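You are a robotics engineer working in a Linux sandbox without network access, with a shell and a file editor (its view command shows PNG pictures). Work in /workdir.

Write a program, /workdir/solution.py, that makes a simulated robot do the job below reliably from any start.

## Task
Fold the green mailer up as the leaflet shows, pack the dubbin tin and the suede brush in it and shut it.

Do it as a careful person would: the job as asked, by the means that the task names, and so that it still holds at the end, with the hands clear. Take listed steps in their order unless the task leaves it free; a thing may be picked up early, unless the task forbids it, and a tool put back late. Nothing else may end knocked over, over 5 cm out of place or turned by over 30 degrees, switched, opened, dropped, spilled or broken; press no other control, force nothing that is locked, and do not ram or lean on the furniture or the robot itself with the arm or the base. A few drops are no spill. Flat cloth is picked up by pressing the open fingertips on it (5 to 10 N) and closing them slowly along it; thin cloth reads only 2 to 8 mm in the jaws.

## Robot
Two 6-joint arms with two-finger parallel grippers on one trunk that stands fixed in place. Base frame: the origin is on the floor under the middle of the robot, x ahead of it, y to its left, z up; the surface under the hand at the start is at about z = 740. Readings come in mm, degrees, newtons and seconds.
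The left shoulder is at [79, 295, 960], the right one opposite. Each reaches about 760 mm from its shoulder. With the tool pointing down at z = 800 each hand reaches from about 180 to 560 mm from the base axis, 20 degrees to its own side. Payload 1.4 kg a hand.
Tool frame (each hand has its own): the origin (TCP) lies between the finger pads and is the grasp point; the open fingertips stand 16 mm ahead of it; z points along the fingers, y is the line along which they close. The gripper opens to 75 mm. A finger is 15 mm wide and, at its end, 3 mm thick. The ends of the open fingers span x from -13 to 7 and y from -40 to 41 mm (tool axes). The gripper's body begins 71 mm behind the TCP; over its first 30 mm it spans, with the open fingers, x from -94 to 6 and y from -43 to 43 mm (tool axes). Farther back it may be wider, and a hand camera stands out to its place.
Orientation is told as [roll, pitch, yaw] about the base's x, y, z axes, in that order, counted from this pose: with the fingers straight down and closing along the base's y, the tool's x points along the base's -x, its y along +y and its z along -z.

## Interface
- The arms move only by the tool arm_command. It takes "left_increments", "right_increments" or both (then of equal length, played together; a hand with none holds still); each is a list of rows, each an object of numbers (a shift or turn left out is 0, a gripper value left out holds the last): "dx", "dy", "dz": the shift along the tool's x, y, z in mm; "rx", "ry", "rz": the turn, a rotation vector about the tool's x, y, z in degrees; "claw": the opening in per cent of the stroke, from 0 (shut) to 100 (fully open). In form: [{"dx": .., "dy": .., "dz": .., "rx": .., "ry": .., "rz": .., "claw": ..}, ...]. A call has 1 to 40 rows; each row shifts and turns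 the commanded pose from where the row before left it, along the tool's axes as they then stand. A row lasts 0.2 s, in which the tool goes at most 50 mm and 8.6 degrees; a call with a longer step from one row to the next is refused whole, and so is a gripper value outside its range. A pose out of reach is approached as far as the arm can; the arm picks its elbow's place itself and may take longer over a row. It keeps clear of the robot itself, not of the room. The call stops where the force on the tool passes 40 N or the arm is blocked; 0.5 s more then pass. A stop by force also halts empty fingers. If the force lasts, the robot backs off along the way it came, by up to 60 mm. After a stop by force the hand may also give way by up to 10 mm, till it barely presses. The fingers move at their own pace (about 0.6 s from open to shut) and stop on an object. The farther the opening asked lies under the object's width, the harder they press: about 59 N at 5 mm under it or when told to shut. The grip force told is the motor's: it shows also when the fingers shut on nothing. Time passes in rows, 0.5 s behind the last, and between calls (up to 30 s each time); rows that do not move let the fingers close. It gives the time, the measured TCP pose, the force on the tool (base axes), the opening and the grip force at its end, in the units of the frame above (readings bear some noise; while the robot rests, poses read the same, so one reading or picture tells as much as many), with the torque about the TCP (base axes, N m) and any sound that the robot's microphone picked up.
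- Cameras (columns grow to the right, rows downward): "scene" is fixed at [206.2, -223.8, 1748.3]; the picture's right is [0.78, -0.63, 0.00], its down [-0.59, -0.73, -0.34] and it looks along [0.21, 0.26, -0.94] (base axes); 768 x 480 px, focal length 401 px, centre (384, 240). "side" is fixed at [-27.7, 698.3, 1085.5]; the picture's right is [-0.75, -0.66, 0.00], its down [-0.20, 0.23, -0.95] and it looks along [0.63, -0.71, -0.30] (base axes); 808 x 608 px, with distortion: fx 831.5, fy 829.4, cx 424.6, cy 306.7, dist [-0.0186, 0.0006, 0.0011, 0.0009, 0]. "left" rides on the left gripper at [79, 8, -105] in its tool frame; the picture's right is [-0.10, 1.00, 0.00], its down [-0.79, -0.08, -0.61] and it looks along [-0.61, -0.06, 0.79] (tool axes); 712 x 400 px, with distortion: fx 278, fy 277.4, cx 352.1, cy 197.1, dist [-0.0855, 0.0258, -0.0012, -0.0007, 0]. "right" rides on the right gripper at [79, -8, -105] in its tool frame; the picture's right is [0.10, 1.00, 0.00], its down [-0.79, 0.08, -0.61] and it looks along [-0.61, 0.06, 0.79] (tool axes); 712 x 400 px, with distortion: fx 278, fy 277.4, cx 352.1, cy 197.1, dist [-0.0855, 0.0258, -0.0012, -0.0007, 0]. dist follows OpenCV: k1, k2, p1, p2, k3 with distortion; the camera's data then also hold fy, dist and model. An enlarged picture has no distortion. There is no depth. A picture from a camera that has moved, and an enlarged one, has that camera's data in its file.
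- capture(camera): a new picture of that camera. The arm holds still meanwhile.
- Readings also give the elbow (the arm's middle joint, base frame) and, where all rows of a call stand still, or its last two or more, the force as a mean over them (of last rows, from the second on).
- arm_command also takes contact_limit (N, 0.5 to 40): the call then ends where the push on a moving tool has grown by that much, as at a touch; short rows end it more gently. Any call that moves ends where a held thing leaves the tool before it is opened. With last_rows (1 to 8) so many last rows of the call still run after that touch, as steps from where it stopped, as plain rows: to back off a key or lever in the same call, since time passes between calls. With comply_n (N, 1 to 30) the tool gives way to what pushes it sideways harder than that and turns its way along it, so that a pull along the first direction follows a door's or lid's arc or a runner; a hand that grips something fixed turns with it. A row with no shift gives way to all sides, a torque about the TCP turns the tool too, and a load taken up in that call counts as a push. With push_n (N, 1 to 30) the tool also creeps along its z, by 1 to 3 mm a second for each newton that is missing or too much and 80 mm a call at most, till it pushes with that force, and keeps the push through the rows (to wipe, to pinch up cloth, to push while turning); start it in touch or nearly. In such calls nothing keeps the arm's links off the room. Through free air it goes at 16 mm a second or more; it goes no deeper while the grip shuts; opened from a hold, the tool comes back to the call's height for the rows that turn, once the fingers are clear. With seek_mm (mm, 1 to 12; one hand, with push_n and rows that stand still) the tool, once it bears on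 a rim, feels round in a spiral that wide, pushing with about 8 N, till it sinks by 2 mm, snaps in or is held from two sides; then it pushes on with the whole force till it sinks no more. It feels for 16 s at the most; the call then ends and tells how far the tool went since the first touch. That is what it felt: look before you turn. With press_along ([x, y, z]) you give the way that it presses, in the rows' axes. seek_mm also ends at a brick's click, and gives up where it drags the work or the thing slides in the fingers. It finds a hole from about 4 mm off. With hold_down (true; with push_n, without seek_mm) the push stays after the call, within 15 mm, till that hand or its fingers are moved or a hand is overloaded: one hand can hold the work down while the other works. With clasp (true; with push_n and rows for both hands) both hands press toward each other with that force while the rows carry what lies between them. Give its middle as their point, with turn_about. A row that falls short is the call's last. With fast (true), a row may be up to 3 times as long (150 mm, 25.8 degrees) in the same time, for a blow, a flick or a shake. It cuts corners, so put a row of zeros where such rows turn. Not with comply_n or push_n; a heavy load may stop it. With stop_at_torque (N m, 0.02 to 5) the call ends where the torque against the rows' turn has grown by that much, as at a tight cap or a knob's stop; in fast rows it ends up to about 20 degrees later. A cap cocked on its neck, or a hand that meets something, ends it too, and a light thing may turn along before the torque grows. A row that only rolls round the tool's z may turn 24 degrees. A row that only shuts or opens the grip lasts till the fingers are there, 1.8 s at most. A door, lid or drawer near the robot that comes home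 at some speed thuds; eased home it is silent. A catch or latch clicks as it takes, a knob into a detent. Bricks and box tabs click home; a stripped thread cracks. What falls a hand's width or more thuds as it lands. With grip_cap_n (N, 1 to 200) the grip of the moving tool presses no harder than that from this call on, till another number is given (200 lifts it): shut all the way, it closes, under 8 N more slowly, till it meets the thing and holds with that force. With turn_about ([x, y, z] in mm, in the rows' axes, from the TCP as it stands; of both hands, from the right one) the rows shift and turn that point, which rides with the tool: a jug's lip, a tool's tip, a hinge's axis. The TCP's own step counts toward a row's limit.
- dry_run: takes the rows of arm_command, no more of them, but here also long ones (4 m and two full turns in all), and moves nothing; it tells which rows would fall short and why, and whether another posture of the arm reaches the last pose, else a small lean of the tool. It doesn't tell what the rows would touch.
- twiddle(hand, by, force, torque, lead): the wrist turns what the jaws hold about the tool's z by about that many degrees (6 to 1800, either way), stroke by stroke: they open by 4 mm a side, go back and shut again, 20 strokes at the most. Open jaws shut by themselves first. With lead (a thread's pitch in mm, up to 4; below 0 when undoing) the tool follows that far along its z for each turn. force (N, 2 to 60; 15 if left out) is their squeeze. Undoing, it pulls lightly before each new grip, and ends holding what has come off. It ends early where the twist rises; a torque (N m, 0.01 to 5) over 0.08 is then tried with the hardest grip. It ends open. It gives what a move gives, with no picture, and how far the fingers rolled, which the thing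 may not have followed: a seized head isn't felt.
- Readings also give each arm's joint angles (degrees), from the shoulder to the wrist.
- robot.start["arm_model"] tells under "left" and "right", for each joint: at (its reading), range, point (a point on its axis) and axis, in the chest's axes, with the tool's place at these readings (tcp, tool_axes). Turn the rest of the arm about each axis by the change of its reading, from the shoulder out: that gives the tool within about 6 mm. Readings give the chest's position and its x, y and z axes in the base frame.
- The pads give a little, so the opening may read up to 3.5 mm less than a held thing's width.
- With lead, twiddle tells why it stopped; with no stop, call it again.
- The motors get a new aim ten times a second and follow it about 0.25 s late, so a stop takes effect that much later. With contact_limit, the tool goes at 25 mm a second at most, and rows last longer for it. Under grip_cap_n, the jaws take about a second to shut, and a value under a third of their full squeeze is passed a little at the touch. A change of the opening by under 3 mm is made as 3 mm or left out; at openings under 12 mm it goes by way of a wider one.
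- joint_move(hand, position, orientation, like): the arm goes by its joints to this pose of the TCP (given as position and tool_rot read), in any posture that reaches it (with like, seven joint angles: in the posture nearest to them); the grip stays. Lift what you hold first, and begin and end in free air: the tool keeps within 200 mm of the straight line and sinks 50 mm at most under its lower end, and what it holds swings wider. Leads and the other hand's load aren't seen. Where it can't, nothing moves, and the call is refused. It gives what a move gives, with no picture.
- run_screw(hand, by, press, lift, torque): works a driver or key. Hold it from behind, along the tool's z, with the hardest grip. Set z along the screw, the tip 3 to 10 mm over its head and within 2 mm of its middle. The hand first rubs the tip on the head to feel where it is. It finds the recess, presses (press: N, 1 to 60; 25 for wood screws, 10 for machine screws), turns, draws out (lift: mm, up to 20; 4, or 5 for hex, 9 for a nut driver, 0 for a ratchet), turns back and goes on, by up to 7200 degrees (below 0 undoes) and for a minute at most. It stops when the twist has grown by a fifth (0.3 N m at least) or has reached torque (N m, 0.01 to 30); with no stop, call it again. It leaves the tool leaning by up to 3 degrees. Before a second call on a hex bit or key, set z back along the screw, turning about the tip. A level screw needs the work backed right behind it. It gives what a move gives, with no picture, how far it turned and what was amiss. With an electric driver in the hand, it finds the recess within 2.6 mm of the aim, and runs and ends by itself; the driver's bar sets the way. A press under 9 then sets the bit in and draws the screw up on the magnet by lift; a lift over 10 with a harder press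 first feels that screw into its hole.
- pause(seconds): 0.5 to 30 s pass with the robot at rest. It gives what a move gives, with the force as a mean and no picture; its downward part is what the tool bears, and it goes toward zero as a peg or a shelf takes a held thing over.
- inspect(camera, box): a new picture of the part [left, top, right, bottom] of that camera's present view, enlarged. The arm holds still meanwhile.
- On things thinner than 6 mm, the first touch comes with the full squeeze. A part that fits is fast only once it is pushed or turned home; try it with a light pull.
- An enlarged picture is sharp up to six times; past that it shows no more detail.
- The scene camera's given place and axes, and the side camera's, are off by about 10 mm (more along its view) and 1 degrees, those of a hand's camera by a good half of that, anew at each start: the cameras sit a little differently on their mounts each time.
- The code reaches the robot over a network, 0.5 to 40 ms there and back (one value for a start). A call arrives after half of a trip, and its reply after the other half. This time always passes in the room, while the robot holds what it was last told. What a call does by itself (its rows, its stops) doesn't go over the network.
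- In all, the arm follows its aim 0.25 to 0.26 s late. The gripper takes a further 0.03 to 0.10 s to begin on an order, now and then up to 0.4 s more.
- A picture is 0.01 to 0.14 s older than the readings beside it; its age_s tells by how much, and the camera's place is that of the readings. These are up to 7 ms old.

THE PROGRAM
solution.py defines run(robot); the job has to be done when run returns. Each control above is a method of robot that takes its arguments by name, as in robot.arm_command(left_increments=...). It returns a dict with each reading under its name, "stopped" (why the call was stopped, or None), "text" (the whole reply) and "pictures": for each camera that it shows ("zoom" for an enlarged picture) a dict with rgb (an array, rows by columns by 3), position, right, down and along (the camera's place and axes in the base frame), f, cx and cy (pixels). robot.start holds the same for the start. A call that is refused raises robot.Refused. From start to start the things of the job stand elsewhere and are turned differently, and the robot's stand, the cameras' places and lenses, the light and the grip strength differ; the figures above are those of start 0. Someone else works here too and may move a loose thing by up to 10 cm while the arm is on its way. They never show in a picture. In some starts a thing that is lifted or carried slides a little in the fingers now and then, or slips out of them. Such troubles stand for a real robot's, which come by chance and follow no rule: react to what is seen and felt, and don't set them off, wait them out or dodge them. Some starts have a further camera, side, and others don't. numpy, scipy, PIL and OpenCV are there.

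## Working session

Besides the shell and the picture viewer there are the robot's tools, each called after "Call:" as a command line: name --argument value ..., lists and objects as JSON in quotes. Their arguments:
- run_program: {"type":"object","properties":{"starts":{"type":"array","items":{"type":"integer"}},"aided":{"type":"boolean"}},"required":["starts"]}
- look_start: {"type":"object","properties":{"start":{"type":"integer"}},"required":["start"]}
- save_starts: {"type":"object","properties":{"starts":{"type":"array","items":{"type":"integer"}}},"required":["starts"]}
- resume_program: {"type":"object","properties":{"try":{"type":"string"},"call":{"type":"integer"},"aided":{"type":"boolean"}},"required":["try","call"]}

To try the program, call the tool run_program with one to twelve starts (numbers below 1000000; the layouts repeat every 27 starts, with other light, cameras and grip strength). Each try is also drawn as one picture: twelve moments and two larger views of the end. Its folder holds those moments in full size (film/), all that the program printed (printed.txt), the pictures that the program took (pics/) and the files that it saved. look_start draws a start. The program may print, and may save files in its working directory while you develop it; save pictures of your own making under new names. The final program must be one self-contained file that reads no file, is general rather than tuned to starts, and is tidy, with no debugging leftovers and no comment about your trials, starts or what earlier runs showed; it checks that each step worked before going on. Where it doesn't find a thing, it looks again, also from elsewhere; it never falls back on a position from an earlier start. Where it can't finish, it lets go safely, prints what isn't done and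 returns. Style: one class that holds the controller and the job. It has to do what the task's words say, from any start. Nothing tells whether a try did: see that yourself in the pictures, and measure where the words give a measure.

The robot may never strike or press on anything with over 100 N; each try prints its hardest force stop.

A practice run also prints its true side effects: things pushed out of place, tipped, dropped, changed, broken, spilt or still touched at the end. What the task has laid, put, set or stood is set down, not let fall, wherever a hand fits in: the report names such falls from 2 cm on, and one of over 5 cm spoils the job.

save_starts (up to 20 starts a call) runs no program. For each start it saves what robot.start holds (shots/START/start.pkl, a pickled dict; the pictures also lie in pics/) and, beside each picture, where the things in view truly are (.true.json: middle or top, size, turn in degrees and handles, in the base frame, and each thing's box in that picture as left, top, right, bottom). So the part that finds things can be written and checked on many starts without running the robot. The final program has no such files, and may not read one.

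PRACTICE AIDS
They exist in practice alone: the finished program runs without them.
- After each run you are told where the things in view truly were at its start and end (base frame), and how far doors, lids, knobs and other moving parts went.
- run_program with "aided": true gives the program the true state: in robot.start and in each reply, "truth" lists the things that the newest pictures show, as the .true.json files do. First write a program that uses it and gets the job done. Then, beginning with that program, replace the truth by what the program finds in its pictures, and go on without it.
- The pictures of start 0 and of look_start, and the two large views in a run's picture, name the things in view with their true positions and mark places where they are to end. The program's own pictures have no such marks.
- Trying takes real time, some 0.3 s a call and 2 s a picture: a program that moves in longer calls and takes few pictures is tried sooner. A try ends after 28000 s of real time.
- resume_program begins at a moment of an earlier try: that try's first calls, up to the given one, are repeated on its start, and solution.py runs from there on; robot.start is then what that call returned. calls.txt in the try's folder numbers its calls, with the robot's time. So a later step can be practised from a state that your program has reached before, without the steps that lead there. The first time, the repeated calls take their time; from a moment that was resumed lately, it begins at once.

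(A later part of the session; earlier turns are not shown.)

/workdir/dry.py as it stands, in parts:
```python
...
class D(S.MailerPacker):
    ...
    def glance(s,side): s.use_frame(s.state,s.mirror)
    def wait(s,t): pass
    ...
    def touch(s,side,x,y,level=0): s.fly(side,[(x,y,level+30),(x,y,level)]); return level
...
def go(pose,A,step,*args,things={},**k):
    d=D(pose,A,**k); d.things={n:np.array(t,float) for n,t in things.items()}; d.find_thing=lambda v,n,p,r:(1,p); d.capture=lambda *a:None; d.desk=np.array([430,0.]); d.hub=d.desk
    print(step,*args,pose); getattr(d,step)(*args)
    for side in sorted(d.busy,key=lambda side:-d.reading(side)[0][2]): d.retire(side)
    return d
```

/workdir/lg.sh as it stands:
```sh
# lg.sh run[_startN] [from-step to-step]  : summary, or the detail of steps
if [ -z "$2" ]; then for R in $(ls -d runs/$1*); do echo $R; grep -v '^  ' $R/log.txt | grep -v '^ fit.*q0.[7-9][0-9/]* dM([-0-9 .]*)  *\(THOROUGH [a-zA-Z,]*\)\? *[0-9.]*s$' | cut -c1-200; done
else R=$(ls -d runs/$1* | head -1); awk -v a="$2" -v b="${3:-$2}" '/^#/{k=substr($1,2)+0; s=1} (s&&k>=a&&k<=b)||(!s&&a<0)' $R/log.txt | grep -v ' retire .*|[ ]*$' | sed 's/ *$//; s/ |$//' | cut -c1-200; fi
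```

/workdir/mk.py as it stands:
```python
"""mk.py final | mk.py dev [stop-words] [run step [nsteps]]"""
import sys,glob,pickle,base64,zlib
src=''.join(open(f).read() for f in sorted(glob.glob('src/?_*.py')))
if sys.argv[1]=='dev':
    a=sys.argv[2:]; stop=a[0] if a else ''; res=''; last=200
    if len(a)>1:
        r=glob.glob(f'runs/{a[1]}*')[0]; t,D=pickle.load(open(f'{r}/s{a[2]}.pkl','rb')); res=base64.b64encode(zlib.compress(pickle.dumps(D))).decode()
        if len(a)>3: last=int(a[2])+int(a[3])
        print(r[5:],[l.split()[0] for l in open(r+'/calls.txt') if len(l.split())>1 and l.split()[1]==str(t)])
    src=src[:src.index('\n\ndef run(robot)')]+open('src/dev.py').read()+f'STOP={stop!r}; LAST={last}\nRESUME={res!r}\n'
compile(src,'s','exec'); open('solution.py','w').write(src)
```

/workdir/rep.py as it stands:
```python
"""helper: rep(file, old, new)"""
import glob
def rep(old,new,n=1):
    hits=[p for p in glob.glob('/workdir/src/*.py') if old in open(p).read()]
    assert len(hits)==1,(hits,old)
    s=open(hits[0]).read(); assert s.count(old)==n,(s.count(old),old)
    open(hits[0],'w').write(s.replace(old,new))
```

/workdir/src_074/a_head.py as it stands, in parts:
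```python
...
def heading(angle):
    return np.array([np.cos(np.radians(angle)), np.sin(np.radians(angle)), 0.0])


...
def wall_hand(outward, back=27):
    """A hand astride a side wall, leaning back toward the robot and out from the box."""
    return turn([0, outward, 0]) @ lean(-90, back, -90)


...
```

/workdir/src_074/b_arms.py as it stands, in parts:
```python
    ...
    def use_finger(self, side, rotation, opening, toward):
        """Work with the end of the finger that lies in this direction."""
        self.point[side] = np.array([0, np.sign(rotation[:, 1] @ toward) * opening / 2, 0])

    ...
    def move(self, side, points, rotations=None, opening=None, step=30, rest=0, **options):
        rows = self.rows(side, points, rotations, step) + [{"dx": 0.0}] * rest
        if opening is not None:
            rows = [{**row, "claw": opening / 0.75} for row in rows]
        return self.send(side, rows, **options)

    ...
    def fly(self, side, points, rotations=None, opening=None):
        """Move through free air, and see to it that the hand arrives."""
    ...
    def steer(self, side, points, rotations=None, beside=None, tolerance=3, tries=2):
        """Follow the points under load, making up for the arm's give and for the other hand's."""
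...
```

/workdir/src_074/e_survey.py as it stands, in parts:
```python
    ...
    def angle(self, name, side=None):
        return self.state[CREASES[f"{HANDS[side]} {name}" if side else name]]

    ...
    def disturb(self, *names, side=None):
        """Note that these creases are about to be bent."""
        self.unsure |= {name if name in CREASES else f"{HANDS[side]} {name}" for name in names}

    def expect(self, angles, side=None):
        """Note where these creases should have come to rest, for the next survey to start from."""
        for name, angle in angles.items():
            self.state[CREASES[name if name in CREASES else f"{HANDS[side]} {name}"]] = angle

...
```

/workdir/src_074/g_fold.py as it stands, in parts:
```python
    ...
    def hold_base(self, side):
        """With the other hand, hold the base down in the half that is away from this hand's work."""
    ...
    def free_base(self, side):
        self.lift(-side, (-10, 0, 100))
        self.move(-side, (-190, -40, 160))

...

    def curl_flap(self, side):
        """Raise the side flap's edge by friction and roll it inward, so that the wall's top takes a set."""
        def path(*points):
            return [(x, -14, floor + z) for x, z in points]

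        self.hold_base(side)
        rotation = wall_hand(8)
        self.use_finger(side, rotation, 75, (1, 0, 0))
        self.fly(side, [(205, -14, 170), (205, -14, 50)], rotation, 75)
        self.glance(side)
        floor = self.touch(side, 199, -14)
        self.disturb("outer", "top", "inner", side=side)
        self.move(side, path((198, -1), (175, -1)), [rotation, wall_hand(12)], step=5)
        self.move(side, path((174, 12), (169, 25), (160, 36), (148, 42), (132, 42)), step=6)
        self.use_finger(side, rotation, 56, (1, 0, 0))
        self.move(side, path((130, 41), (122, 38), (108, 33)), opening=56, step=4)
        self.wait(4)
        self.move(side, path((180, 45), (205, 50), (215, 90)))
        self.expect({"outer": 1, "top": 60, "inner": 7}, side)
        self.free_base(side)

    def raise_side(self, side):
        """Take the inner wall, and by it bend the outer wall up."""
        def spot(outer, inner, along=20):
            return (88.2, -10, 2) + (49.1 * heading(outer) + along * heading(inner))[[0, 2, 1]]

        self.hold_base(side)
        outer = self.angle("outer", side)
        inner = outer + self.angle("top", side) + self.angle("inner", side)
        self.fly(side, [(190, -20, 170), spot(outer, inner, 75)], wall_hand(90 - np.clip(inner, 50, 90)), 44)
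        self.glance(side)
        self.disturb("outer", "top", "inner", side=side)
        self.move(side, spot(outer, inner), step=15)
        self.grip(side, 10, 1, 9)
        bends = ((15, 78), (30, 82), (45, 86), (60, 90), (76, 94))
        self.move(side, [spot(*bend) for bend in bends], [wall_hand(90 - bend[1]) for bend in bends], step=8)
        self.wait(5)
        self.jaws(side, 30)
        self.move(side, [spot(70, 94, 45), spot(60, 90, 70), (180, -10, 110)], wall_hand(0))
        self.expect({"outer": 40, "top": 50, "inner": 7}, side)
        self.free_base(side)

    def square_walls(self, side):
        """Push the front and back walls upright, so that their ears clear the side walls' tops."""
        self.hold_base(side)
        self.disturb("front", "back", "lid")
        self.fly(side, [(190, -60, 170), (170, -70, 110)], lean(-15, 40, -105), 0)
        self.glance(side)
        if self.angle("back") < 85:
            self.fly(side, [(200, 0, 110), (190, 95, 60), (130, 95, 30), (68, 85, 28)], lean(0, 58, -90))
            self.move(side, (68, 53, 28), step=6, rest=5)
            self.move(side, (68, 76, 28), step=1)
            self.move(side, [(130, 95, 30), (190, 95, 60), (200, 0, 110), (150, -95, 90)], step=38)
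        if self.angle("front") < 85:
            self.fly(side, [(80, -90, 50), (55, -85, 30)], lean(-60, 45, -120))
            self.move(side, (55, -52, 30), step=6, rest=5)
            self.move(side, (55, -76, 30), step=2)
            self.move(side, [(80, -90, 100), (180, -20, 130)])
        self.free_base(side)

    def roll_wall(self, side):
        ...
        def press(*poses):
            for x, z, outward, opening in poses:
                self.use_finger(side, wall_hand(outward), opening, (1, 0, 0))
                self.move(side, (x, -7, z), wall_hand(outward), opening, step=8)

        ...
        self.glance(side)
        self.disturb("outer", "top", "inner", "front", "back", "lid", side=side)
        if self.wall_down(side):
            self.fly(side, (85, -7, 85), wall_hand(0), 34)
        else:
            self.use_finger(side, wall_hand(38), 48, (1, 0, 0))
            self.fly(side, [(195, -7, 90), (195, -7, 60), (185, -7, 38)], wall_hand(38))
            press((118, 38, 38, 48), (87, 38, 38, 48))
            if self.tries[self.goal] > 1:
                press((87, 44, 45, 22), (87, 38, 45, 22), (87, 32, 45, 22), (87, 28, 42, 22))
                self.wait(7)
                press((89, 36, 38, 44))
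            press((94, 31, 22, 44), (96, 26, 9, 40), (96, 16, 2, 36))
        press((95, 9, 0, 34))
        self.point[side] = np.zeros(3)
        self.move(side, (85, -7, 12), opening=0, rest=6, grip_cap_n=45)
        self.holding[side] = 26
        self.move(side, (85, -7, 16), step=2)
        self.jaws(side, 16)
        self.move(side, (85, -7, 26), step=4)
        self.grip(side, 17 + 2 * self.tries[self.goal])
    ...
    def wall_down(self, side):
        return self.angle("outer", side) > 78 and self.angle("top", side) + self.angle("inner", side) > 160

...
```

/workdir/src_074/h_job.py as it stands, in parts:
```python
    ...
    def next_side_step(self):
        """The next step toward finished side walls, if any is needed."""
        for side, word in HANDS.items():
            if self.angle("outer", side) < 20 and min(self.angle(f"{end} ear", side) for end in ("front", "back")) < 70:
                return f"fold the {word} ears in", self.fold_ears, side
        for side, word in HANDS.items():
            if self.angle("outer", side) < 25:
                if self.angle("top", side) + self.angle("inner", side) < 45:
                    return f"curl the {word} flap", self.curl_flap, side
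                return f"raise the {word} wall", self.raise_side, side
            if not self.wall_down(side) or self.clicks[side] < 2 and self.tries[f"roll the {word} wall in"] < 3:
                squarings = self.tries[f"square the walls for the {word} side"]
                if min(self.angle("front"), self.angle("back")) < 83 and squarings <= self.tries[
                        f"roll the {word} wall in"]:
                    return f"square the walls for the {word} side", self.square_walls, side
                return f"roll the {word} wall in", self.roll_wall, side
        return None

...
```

```bash
cd /workdir && sh lg.sh 075_start2 15 19
```

```text
#15 t604.0 [F=80 B=78 lid=2 tk=-2 lfe=91 lbe=81 rfe=92 rbe=83 rt=7 ri=14 M=432,55,-89] -> curl the right flap
  [610] l hold_base.fly (60 -12 110) e(0 2 0) F(0 -2 -1) o0
  fit52 left q0.97/122 dM(-3 -2 0.3) [ 1.   2.1 -1.6  6.5 -6.2  3.7]   0.1s
  [613] l hold_base (42 -5 61) e(0 0 -1) F(0 0 1) o0
  [614] l hold_base.pin. (36 -3 17) e(0 -1 -2) F(0 0 1) o0
  [616] l hold_base.pin. (36 -5 5) e(0 0 0) F(2 -2 3) o0 |  stopped in row 7 (left hand): the force
  [619] l hold_base.pin. (38 -9 2) e(19 -29 -18) F(0 -2 18) o0 | M=433,55,-89
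  [623] r fly (205 -15 53) e(0 1 -3) F(1 0 2) o74 H22
  fit53 right q0.84/112 dM(-4 -0 -0.4) [ 0.6  2.  -1.7  4.2 -5.6  3.5]   0.3s
  [626] r touch.fly (200 -16 11) e(-1 2 1) F(1 0 1) o74 H21
  [628] r touch (201 -17 1) e(0 0 0) F(0 -2 6) o74 H21 |  stopped in row 6 (right hand): the force
  [629] r  (197 -18 0) e(-22 4 -1) F(7 -4 10) o75 H21
  [633] r  (141 -15 43) e(-9 1 0) F(5 -2 2) o75 H21 | ro=12 rt=27 ri=42
  [635] r  (118 -15 34) e(-10 1 0) F(4 -1 1) o56 H22 | rfe=118 ro=4 rt=80 ri=43
  wait 4 | rfe=119 rt=84 ri=40
  [642] r  (214 -9 89) e(1 -5 2) F(1 0 -1) o56 H21 | rt=46 ri=21
  [644] l free_base.lift (-57 -26 94) e(10 16 19) F(1 0 -2) o0 H2 | rfe=92 ro=1 M=430,57,-89
  [646] l free_base (-191 -36 162) e(1 -4 -2) F(0 0 -3) o0 H2
 fit54 scene q0.84/320 dM(-4 -1 0.3)    0.6s
 fit55 scene q0.84/320 dM(-4 -1 0.3)   THOROUGH F 0.4s
#16 t653.3 [F=80 B=78 lid=2 tk=-2 lfe=91 lbe=81 rfe=92 rbe=83 rt=46 ri=21 M=430,57,-89] -> raise the right wall
  [659] l hold_base.fly (59 -14 109) e(1 4 1) F(1 -1 0) o0
  [660] l hold_base.fly (59 -14 109) e(1 4 1) F(1 -1 0) o0
  fit56 left q0.97/120 dM(-4 -1 0.3) [ 1.1  2.1 -1.5  7.4 -5.7  3.5]   0.1s
  [663] l hold_base (45 -9 61) e(-3 4 -1) F(0 1 0) o0
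  [664] l hold_base.pin. (35 -4 14) e(1 0 1) F(1 0 0) o0
  [666] l hold_base.pin. (37 -5 5) e(0 0 0) F(2 -3 4) o0 |  stopped in row 7 (left hand): the force
  [669] l hold_base.pin. (38 -9 1) e(19 -29 -18) F(2 -1 19) o0
  [672] r fly (166 -14 74) e(0 4 0) F(0 -1 2) o44 H22
  fit57 right q0.87/132 dM(-4 -1 0.9) [ 0.9  1.4 -1.2  2.3 -6.4  3.2]   0.1s
  [675] r  (147 -16 23) e(-2 6 0) F(0 1 1) o44 H20
  [679] r grip (147 -13 24) e(-1 3 -1) F(1 0 1) o2 H19 | ri=19
  [682] r  (110 -14 69) e(-11 4 1) F(4 -2 1) o3 H21 | ro=53 rt=37 ri=9
  wait 5 | rt=36
  [688] r jaws (103 -13 70) e(-5 3 0) F(3 -1 1) o30 H21 | ro=37 rt=47 ri=20
  [690] r  (183 -13 106) e(-3 3 4) F(-2 1 -1) o30 H21 | ro=27 rt=46
  [693] l free_base.lift (-48 -10 111) e(0 1 3) F(1 -1 -1) o0 H2 | M=429,58,-89
  [694] l free_base (-191 -34 163) e(1 -6 -3) F(0 2 0) o0 H2
 fit58 scene q0.81/325 dM(-4 -1 0.5)  OFF ro:36/27 rsum:53/66  0.8s
 fit59 scene q0.81/325 dM(-4 -1 0.5)  OFF ro:36/27 rsum:53/66 THOROUGH F 0.5s
#17 t702.4 [F=80 B=78 lid=2 tk=-2 lfe=91 lbe=81 rfe=92 rbe=83 ro=27 rt=46 ri=20 M=429,58,-89] -> square the walls for the right side
  [709] l hold_base.fly (57 -14 108) e(3 4 2) F(1 -2 0) o0
  [710] l hold_base.fly (57 -13 108) e(3 3 2) F(1 -2 0) o0
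  [711] l hold_base.fly (61 -9 109) e(-1 -1 1) F(0 2 -1) o0
  fit60 left q0.96/125 dM(-3 -1 0.7) [ 1.2  2.2 -1.6  6.8 -6.4  4.5] OFF ro:36/27 rsum:53/66  0.1s
  [714] l hold_base (47 -7 60) e(-5 2 0) F(0 -1 1) o0
  [715] l hold_base.pin. (38 2 18) e(-2 -6 -3) F(0 0 2) o0
  [716] l hold_base.pin. (38 2 18) e(-2 -6 -3) F(0 0 1) o0
  [718] l hold_base.pin. (36 -5 15) e(0 1 0) F(0 1 2) o0
  [719] l hold_base.pin. (36 -7 4) e(0 0 0) F(2 -1 4) o0 |  stopped in row 7 (left hand): the force
  [723] l hold_base.pin. (38 -10 1) e(19 -30 -18) F(2 0 15) o0
  [726] r fly (175 -72 112) e(-5 2 -2) F(1 -1 2) o0 H20
  [727] r fly (175 -72 112) e(-5 2 -2) F(1 0 1) o0 H20
  [728] r fly (168 -70 109) e(2 0 1) F(0 -3 1) o0 H20
  fit61 right q0.80/178 dM(-4 -1 0.8) [ 0.4  1.6 -0.2  0.3 -5.4  3.7]   0.3s
  [733] r fly (63 81 25) e(5 4 3) F(0 2 -2) o0 H20
  [734] r fly (63 81 25) e(5 4 3) F(-1 3 -2) o0 H21
  [736] r fly (67 87 28) e(1 -2 0) F(0 0 -1) o0 H20
  [738] r  (68 63 29) e(0 -10 -1) F(0 5 0) o0 H21 | B=90 ro=25
  [744] r  (69 84 31) e(-1 -8 -3) F(0 -5 2) o0 H21 | B=83 lid=1
  [746] r  (149 -98 92) e(1 3 -2) F(0 0 -1) o0 H21
  [749] r fly (55 -83 31) e(0 -2 -1) F(1 -1 1) o0 H20
  [752] r  (53 -54 27) e(2 2 3) F(1 -4 1) o0 H20 | F=93
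  [755] r  (57 -72 27) e(-2 -4 3) F(0 1 -2) o0 H20 | F=87
  [757] r  (181 -13 133) e(-1 -7 -3) F(-1 0 -1) o0 H21
  [760] l free_base.lift (-48 -7 110) e(-1 -2 3) F(0 0 -2) o0 H2 | B=82 M=427,59,-89
  [761] l free_base (-194 -32 162) e(4 -8 -2) F(0 1 -2) o0 H2
 fit62 scene q0.94/317 dM(-2 -2 0.8)    1.4s
#18 t768.3 [F=87 B=82 tk=-2 lfe=91 lbe=81 rfe=92 rbe=83 ro=25 rt=46 ri=20 M=427,59,-89] -> roll the right wall in
  [775] l hold_base.fly (58 -9 112) e(2 -1 -2) F(0 0 1) o0
  fit63 left q0.97/122 dM(-3 -2 0.8) [ 1.2  2.2 -1.6  7.2 -5.8  3.4]   0.1s
  [777] l hold_base (42 -11 62) e(0 6 -2) F(0 0 1) o0
  [778] l hold_base.pin. (33 -5 18) e(3 1 -3) F(0 0 1) o0
  [779] l hold_base.pin. (33 -5 18) e(3 1 -3) F(0 0 1) o0
  [781] l hold_base.pin. (36 -4 14) e(0 0 1) F(0 0 1) o0
  [782] l hold_base.pin. (38 -6 5) e(0 0 0) F(1 -2 2) o0 |  stopped in row 6 (left hand): the force
  [786] l hold_base.pin. (39 -11 2) e(20 -29 -18) F(1 -1 19) o0
  [789] r fly (149 -19 122) e(1 4 -2) F(2 0 1) o48 H21
  [790] r fly (149 -19 122) e(1 4 -2) F(0 0 0) o48 H20
  [792] r fly (149 -15 120) e(1 0 0) F(0 -1 2) o48 H21
  fit64 right q0.78/155 dM(-2 -2 0.7) [ 1.9  1.4 -1.9  4.3 -4.   5.8]   0.2s
  [795] r fly (186 -6 35) e(-1 -1 3) F(0 0 2) o48 H20
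  [798] r press (120 -7 36) e(-2 0 2) F(2 -3 1) o48 H20 | ro=48 rt=67 ri=28
  [799] r press (90 -4 36) e(-3 -3 2) F(4 -3 1) o48 H20 | rbe=86 ro=74 rt=62
  [800] r press (87 -2 34) e(7 -5 -3) F(1 -3 2) o44 H21 | rbe=88 ro=84 rt=71 ri=30
  [801] r press (86 1 30) e(10 -8 -4) F(1 -1 3) o38 H21 | rbe=89 ro=86 rt=81 ri=39
  [802] r press (84 2 20) e(12 -9 -4) F(0 -1 3) o34 H22 | ro=88 rt=85 ri=56
  [803] r press (84 2 13) e(11 -9 -4) F(1 -2 2) o34 H20 | rt=84 ri=64
  [805] r  (79 1 12) e(6 -8 0) F(-2 -1 0) o9 H21 | B=83 rfe=90 rbe=90 ro=90 rt=70 ri=110
  [806] r  (79 1 13) e(6 -8 3) F(-6 2 -1) o9 H20 | M=427,58,-89
  [808] r jaws (78 0 12) e(7 -7 4) F(1 0 0) o16 H21 | ri=109
  [809] r  (80 -1 21) e(5 -6 5) F(-2 1 -2) o16 H21 | rfe=89 rbe=89 rt=69 ri=107
  [811] r grip (79 -2 22) e(6 -5 4) F(-6 4 0) o9 H21 | rfe=90 rbe=90 rt=70 ri=110
  [812] r  (79 -2 21) e(6 -5 1) F(-5 2 0) o9 H21
  [813] r  (80 -3 20) e(5 -4 -2) F(-3 0 6) o9 H21
  [814] r  (80 -3 19) e(5 -4 -5) F(-3 0 13) o9 H20
  [814] r  (80 -3 18) e(5 -4 -8) F(-1 -6 22) o9 H19
  [815] r  (80 -3 17) e(5 -4 -11) F(-1 -8 28) o9 H19
  [816] r  (81 -4 13) e(4 -3 -11) F(0 -9 31) o9 H19
  [817] r  (82 -4 11) e(3 -3 -13) F(2 -13 36) o9 H22 | rt=71 ri=109
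  [819] r jaws (79 -2 20) e(6 -5 -22) F(0 0 1) o26 H21 | rt=70
  [821] r  (190 -16 136) e(0 -4 4) F(-1 1 0) o26 H20 | ri=108
  [824] l free_base.lift (-48 -9 112) e(-1 -2 1) F(0 0 -2) o0 H2 | B=82 rt=47 ri=65 M=425,60,-89
  [826] l free_base (-191 -35 162) e(1 -5 -2) F(0 0 -1) o0 H1 | rfe=89 rbe=83 ro=52
 fit65 scene q0.92/264 dM(-2 -1 0.8)  OFF  rsum:130/112  2.2s
 fit66 scene q0.97/251 dM(-2 -1 0.8)   THOROUGH F,B,rbe,rfe 1.4s
#19 t832.5 [F=87 B=82 tk=-2 lfe=91 lbe=81 rfe=89 rbe=83 ro=52 rt=47 ri=65 M=425,60,-89] -> roll the right wall in
  [841] l hold_base.fly (58 -13 109) e(2 3 1) F(1 -2 0) o0
  fit67 left q0.92/137 dM(-2 -2 0.7) [ 1.1  2.2 -1.6  7.7 -5.3  2.9]   0.1s
  [843] l hold_base (43 -9 61) e(-1 4 -1) F(0 0 1) o0
  [844] l hold_base.pin. (35 -5 15) e(1 1 0) F(-1 0 0) o0
  [846] l hold_base.pin. (36 -5 6) e(0 0 0) F(1 -1 0) o0 |  stopped in row 6 (left hand): the force
  [850] l hold_base.pin. (37 -8 2) e(20 -30 -18) F(0 -1 18) o0 | M=426,60,-89
  [853] r fly (147 -17 118) e(3 2 2) F(1 0 2) o48 H22
  [854] r fly (147 -17 118) e(3 2 2) F(1 1 2) o48 H21
  [855] r fly (151 -16 118) e(-1 1 2) F(-2 2 0) o48 H21
  fit68 right q0.71/88 dM(-3 -2 0.6) [ 2.   1.5 -2.2  4.8 -3.5  6. ]   0.2s
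  [859] r fly (191 -6 39) e(-6 -1 -1) F(0 0 1) o48 H21
  [860] r fly (190 -5 39) e(-5 -2 -1) F(0 0 2) o48 H22
  [862] r fly (186 -6 38) e(-1 -1 0) F(0 -2 1) o48 H21
  [864] r press (118 -10 39) e(0 3 -1) F(1 -1 1) o48 H21
  [866] r press (83 -7 42) e(4 0 -4) F(2 -2 2) o48 H21 | rfe=92 rbe=88 ro=85
  [867] r press (89 -9 41) e(-2 2 3) F(0 0 -1) o30 H22 | B=81 rbe=85 ro=72
  [868] r press (88 -8 37) e(-1 1 1) F(1 -1 0) o22 H21 | rbe=87 ro=78 rt=49 ri=69
  [869] r press (86 -8 35) e(1 1 -3) F(1 -3 4) o22 H21 | ro=80 rt=51 ri=71
  [870] r press (82 -7 34) e(5 0 -6) F(3 -3 3) o22 H19 | rbe=88 ro=86 rt=52 ri=72
  wait 7 | ro=85 rt=55
  [878] r press (88 -8 35) e(1 1 1) F(1 0 -2) o44 H22 | B=80 rbe=86 ro=75 rt=48 ri=65
  [880] r press (90 -7 34) e(4 0 -3) F(2 -1 0) o44 H22 | rbe=85 ro=72 rt=49
  [881] r press (86 -5 32) e(10 -2 -6) F(2 -2 1) o41 H21 | rbe=87 ro=81 rt=51 ri=71
  [882] r press (86 -4 22) e(10 -3 -6) F(-1 1 2) o35 H22 | B=82 rbe=89 ro=86 ri=91
  [883] r press (85 -5 15) e(10 -2 -6) F(2 -1 1) o35 H21 | ro=88 rt=61
  [885] r  (78 -6 13) e(7 -1 -1) F(-5 3 0) o9 H20 | rfe=90 rbe=90 ro=90 rt=70 ri=111
  [886] r  (79 -7 15) e(6 0 1) F(-5 1 -6) o9 H20 | ri=110 M=426,59,-89
  [888] r jaws (77 -7 13) e(8 0 3) F(-1 -1 -1) o16 H22 | rfe=89 rbe=89 ro=89 rt=68 ri=104 M=425,58,-89
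  [889] r  (77 -6 26) e(8 -1 0) F(-2 1 -3) o16 H22 | rt=66 ri=101
  [892] r grip (79 -6 26) e(6 -1 0) F(-1 1 0) o10 H22 | rfe=90 rbe=90 ro=90 rt=70 ri=109
  [892] r  (79 -7 26) e(6 0 -4) F(-2 0 2) o10 H21
  [893] r  (80 -7 25) e(5 0 -7) F(0 -1 9) o10 H19
  [894] r  (80 -7 24) e(5 0 -10) F(0 -4 18) o10 H22
  [895] r  (80 -7 23) e(5 0 -13) F(2 -8 22) o10 H22
  [895] r  (80 -7 22) e(5 0 -16) F(1 -9 28) o10 H22
  [896] r  (81 -7 18) e(4 0 -16) F(2 -10 28) o10 H22 | rt=74 ri=106
  [897] r  (80 -5 15) e(5 -2 -17) F(2 -9 27) o10 H22 | B=83 rfe=89 rt=80 ri=100  click, click
  [899] r jaws (79 -4 18) e(6 -3 -20) F(-1 -1 0) o26 H20 | F=88 B=88 rbe=89 rt=79
  [901] r  (189 -14 139) e(1 -6 1) F(-1 1 0) o26 H23
  [904] l free_base.lift (-47 -11 110) e(0 1 2) F(1 0 -1) o0 H2 | M=424,59,-89
  [906] l free_base (-193 -34 161) e(3 -6 -1) F(0 0 -1) o0 H2
 fit69 scene q0.96/273 dM(-2 -1 0.7)    1.9s
```

```bash
cd /workdir && cat > ed1.py <<'EOF'
from rep import rep
import re
s=open('src/g_fold.py').read()
a=s.index('    def curl_flap('); b=s.index('    def square_walls(')
new='''    def curl_flap(self, side):
        """Raise the side flap's edge by friction, and bend it till it stays off the bench."""
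        def path(*points):
            return [(x, -14, floor + z) for x, z in points]

        self.hold_base(side)
        rotation = wall_hand(8)
        self.use_finger(side, rotation, 75, (1, 0, 0))
        self.fly(side, [(205, -14, 170), (205, -14, 50)], rotation, 75)
        self.glance(side)
        floor = self.touch(side, 199, -14)
        self.disturb("outer", "top", "inner", side=side)
        self.move(side, path((198, -1), (175, -1)), [rotation, wall_hand(12)], step=5)
        self.move(side, path((174, 12), (169, 25), (160, 36), (146, 44)), step=6)
        self.wait(5)
        self.move(side, path((180, 45), (205, 50), (215, 90)))
        self.expect({"outer": 1, "top": 12, "inner": 12}, side)
        self.free_base(side)

    def raise_side(self, side):
        """Get under the flap, stand the outer wall up, and fold the flap over by pushing just above the wall."""
        def on_flap(angle):
            return (88.2, -10, 50.6) + (20 * heading(angle) + 4 * heading(angle - 90))[[0, 2, 1]]

        self.hold_base(side)
        self.fly(side, [(215, -10, 150), (210, -10, 60)], wall_hand(50), 0)
        self.glance(side)
        floor = self.touch(side, 204, -10)
        self.disturb("outer", "top", "inner", "front ear", "back ear", "front", "back", side=side)
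        arc = ((178, 0, 50), (173, 6, 50), (163, 14, 50), (150, 24, 50), (135, 36, 50), (118, 49, 45), (102, 60, 38),
               (90, 68, 30))
        self.move(side, [(x, -10, floor + z) for x, z, _ in arc], [wall_hand(tilt) for *_, tilt in arc], step=8)
        self.steer(side, [on_flap(angle) for angle in (110, 130, 150, 170, 190, 205)], wall_hand(28), beside=-side)
        self.wait(6)
        self.move(side, [(66, -10, 62), (90, -10, 85), (130, -10, 100)], step=8)
        self.move(side, (190, -20, 140))
        self.expect({"outer": 50, "top": 68, "inner": 14}, side)
        self.free_base(side)

'''
open('src/g_fold.py','w').write(s[:a]+new+s[b:])
rep('''            if self.tries[self.goal] > 1:
                press((87, 44, 45, 22), (87, 38, 45, 22), (87, 32, 45, 22), (87, 28, 42, 22))
                self.wait(7)
                press((89, 36, 38, 44))
''','')
rep('''            if self.angle("outer", side) < 25:
                if self.angle("top", side) + self.angle("inner", side) < 45:
                    return f"curl the {word} flap", self.curl_flap, side
                return f"raise the {word} wall", self.raise_side, side
            if not self.wall_down(side) or self.clicks[side] < 2 and self.tries[f"roll the {word} wall in"] < 3:
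                squarings = self.tries[f"square the walls for the {word} side"]
                if min(self.angle("front"), self.angle("back")) < 83 and squarings <= self.tries[
                        f"roll the {word} wall in"]:
                    return f"square the walls for the {word} side", self.square_walls, side
                return f"roll the {word} wall in", self.roll_wall, side
''','''            outer, flap = self.angle("outer", side), self.angle("top", side) + self.angle("inner", side)
            roll, square = f"roll the {word} wall in", f"square the walls for the {word} side"
            if self.wall_down(side) and (self.clicks[side] > 1 or self.tries[roll] > 2):
                continue
            if 2 * outer + flap < 13:
                return f"curl the {word} flap", self.curl_flap, side
            if min(self.angle("front"), self.angle("back")) < 83 and self.tries[square] <= self.tries[roll]:
                return square, self.square_walls, side
            if outer < 25 or flap < 55:
                return f"raise the {word} wall", self.raise_side, side
            return roll, self.roll_wall, side
''')
EOF
python3 ed1.py && cat > t8.py <<'EOF'
from dry import go
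for P in ((445,30,-90),(420,50,-97),(470,-40,-83)):
  A=dict(F=86,B=87,lid=2,tuck=-5,lfe=92,lbe=92,rfe=92,rbe=92)
  go(P,{**A,'RO':90,'RT':110,'RI':10},'raise_side',1)
  go(P,{**A,'LO':90,'LT':110,'LI':10},'raise_side',-1)
EOF
python3 t8.py; python3 mk.py dev 'pack' 075_start2 14
```

```text
raise_side 1 (445, 30, -90)
raise_side -1 (445, 30, -90)
raise_side 1 (420, 50, -97)
raise_side -1 (420, 50, -97)
raise_side 1 (470, -40, -83)
raise_side -1 (470, -40, -83)
075_start2 ['280']
```

Call:
resume_program --try "075_start2" --call 280 --aided true

```text
start 2: the program ran to its end; ended at 1009 s after 259 calls; force stops 0; side effects: none; picture: runs/076_start2/film.png
truly, at the start (base frame, mm): green mailer middle [326.0, 71.0, 741.0], turned -83.0 degrees; dubbin tin middle [312.0, 375.0, 750.0], turned 137.0 degrees; green mailer inside top [330.0, 71.0, 743.0], turned -83.0 degrees; suede brush middle [415.0, -179.0, 752.0], turned -58.0 degrees; green mailer left inner wall middle [306.0, 238.0, 741.0], turned to 0.0 degrees (shut 90.0, open 0.0); worn stud middle [452.0, -500.0, 866.0], turned -90.0 degrees; green mailer left wall top middle [309.0, 210.0, 741.0], turned to 0.0 degrees (shut 90.0, open 0.0); green mailer left back ear middle [389.0, 187.0, 741.0], turned to 0.0 degrees (shut 90.0, open 0.0); green mailer left outer wall middle [313.0, 183.0, 741.0], turned to -0.0 degrees (shut 90.0, open 0.0); scrap tray middle [360.0, -365.0, 752.0], turned -90.0 degrees; green mailer left lid wing middle [469.0, 183.0, 741.0], turned to 0.0 degrees (shut 90.0, open 0.0); green mailer left front ear middle [237.0, 169.0, 741.0], turned to -0.0 degrees (shut 90.0, open 0.0); green mailer back wall middle [404.0, 80.0, 741.0], turned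 to -0.0 degrees (shut 90.0, open 0.0); green mailer lid middle [479.0, 89.0, 741.0], turned to -0.0 degrees (shut 90.0, open 0.0); green mailer front wall middle [249.0, 61.0, 741.0], turned to 0.0 degrees (shut 90.0, open 0.0); green mailer tuck flap middle [552.0, 98.0, 741.0], turned to -0.0 degrees (shut 90.0, open 0.0)
truly, at the end (base frame, mm): green mailer middle [417.0, 52.0, 741.0], turned -89.0 degrees; dubbin tin middle [312.0, 375.0, 750.0], turned 137.0 degrees; green mailer inside top [421.0, 52.0, 743.0], turned -89.0 degrees; suede brush middle [449.0, -268.0, 752.0], turned 0.0 degrees; boot stud middle [408.0, -500.0, 870.0], turned -90.0 degrees; worn stud middle [452.0, -500.0, 866.0], turned -90.0 degrees; scrap tray middle [360.0, -365.0, 752.0], turned -90.0 degrees; green mailer left lid wing middle [471.0, 148.0, 844.0], turned to 0.0 degrees (shut 90.0, open 0.0); green mailer left wall top middle [415.0, 137.0, 791.0], turned to 80.3 degrees (shut 90.0, open 0.0); green mailer left front ear middle [384.0, 137.0, 765.0], turned to 89.5 degrees (shut 90.0, open 0.0); green mailer left outer wall middle [415.0, 141.0, 766.0], turned to 89.5 degrees (shut 90.0, open 0.0); green mailer left inner wall middle [415.0, 134.0, 768.0], turned to 98.7 degrees (shut 90.0, open 0.0); green mailer left back ear middle [446.0, 138.0, 765.0], turned to 89.4 degrees (shut 90.0, open 0.0); green mailer tuck flap middle [477.0, 53.0, 915.0], turned to -2.2 degrees (shut 90.0, open 0.0); green mailer lid middle [473.0, 53.0, 842.0], turned to -1.5 degrees (shut 90.0, open 0.0); green mailer front wall middle [363.0, 51.0, 766.0], turned to 89.3 degrees (shut 90.0, open 0.0)
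truly, parts that move: green mailer left inner wall turns from 90 (shut) to 0 (open) degrees: 0 at the start, 0 to 108.2 on the way, 98.7 at the end; green mailer left wall top turns from 90 (shut) to 0 (open) degrees: 0 at the start, 0 to 98.6 on the way, 80.3 at the end; green mailer left back ear turns from 90 (shut) to 0 (open) degrees: 0 at the start, -13.8 to 138.4 on the way, 89.4 at the end; green mailer left outer wall turns from 90 (shut) to 0 (open) degrees: -0 at the start, -0 to 90.6 on the way, 89.5 at the end; green mailer left lid wing turns from 90 (shut) to 0 (open) degrees: 0 at the start, 0 to 0 on the way, 0 at the end; green mailer left front ear turns from 90 (shut) to 0 (open) degrees: -0 at the start, -27.9 to 156.6 on the way, 89.5 at the end; green mailer back wall turns from 90 (shut) to 0 (open) degrees: -0 at the start, -0.7 to 141.1 on the way, 89.2 at the end; green mailer lid turns from 90 (shut) to 0 (open) degrees: -0 at the start, -30.9 to 52.6 on the way, -1.5 at the end
```

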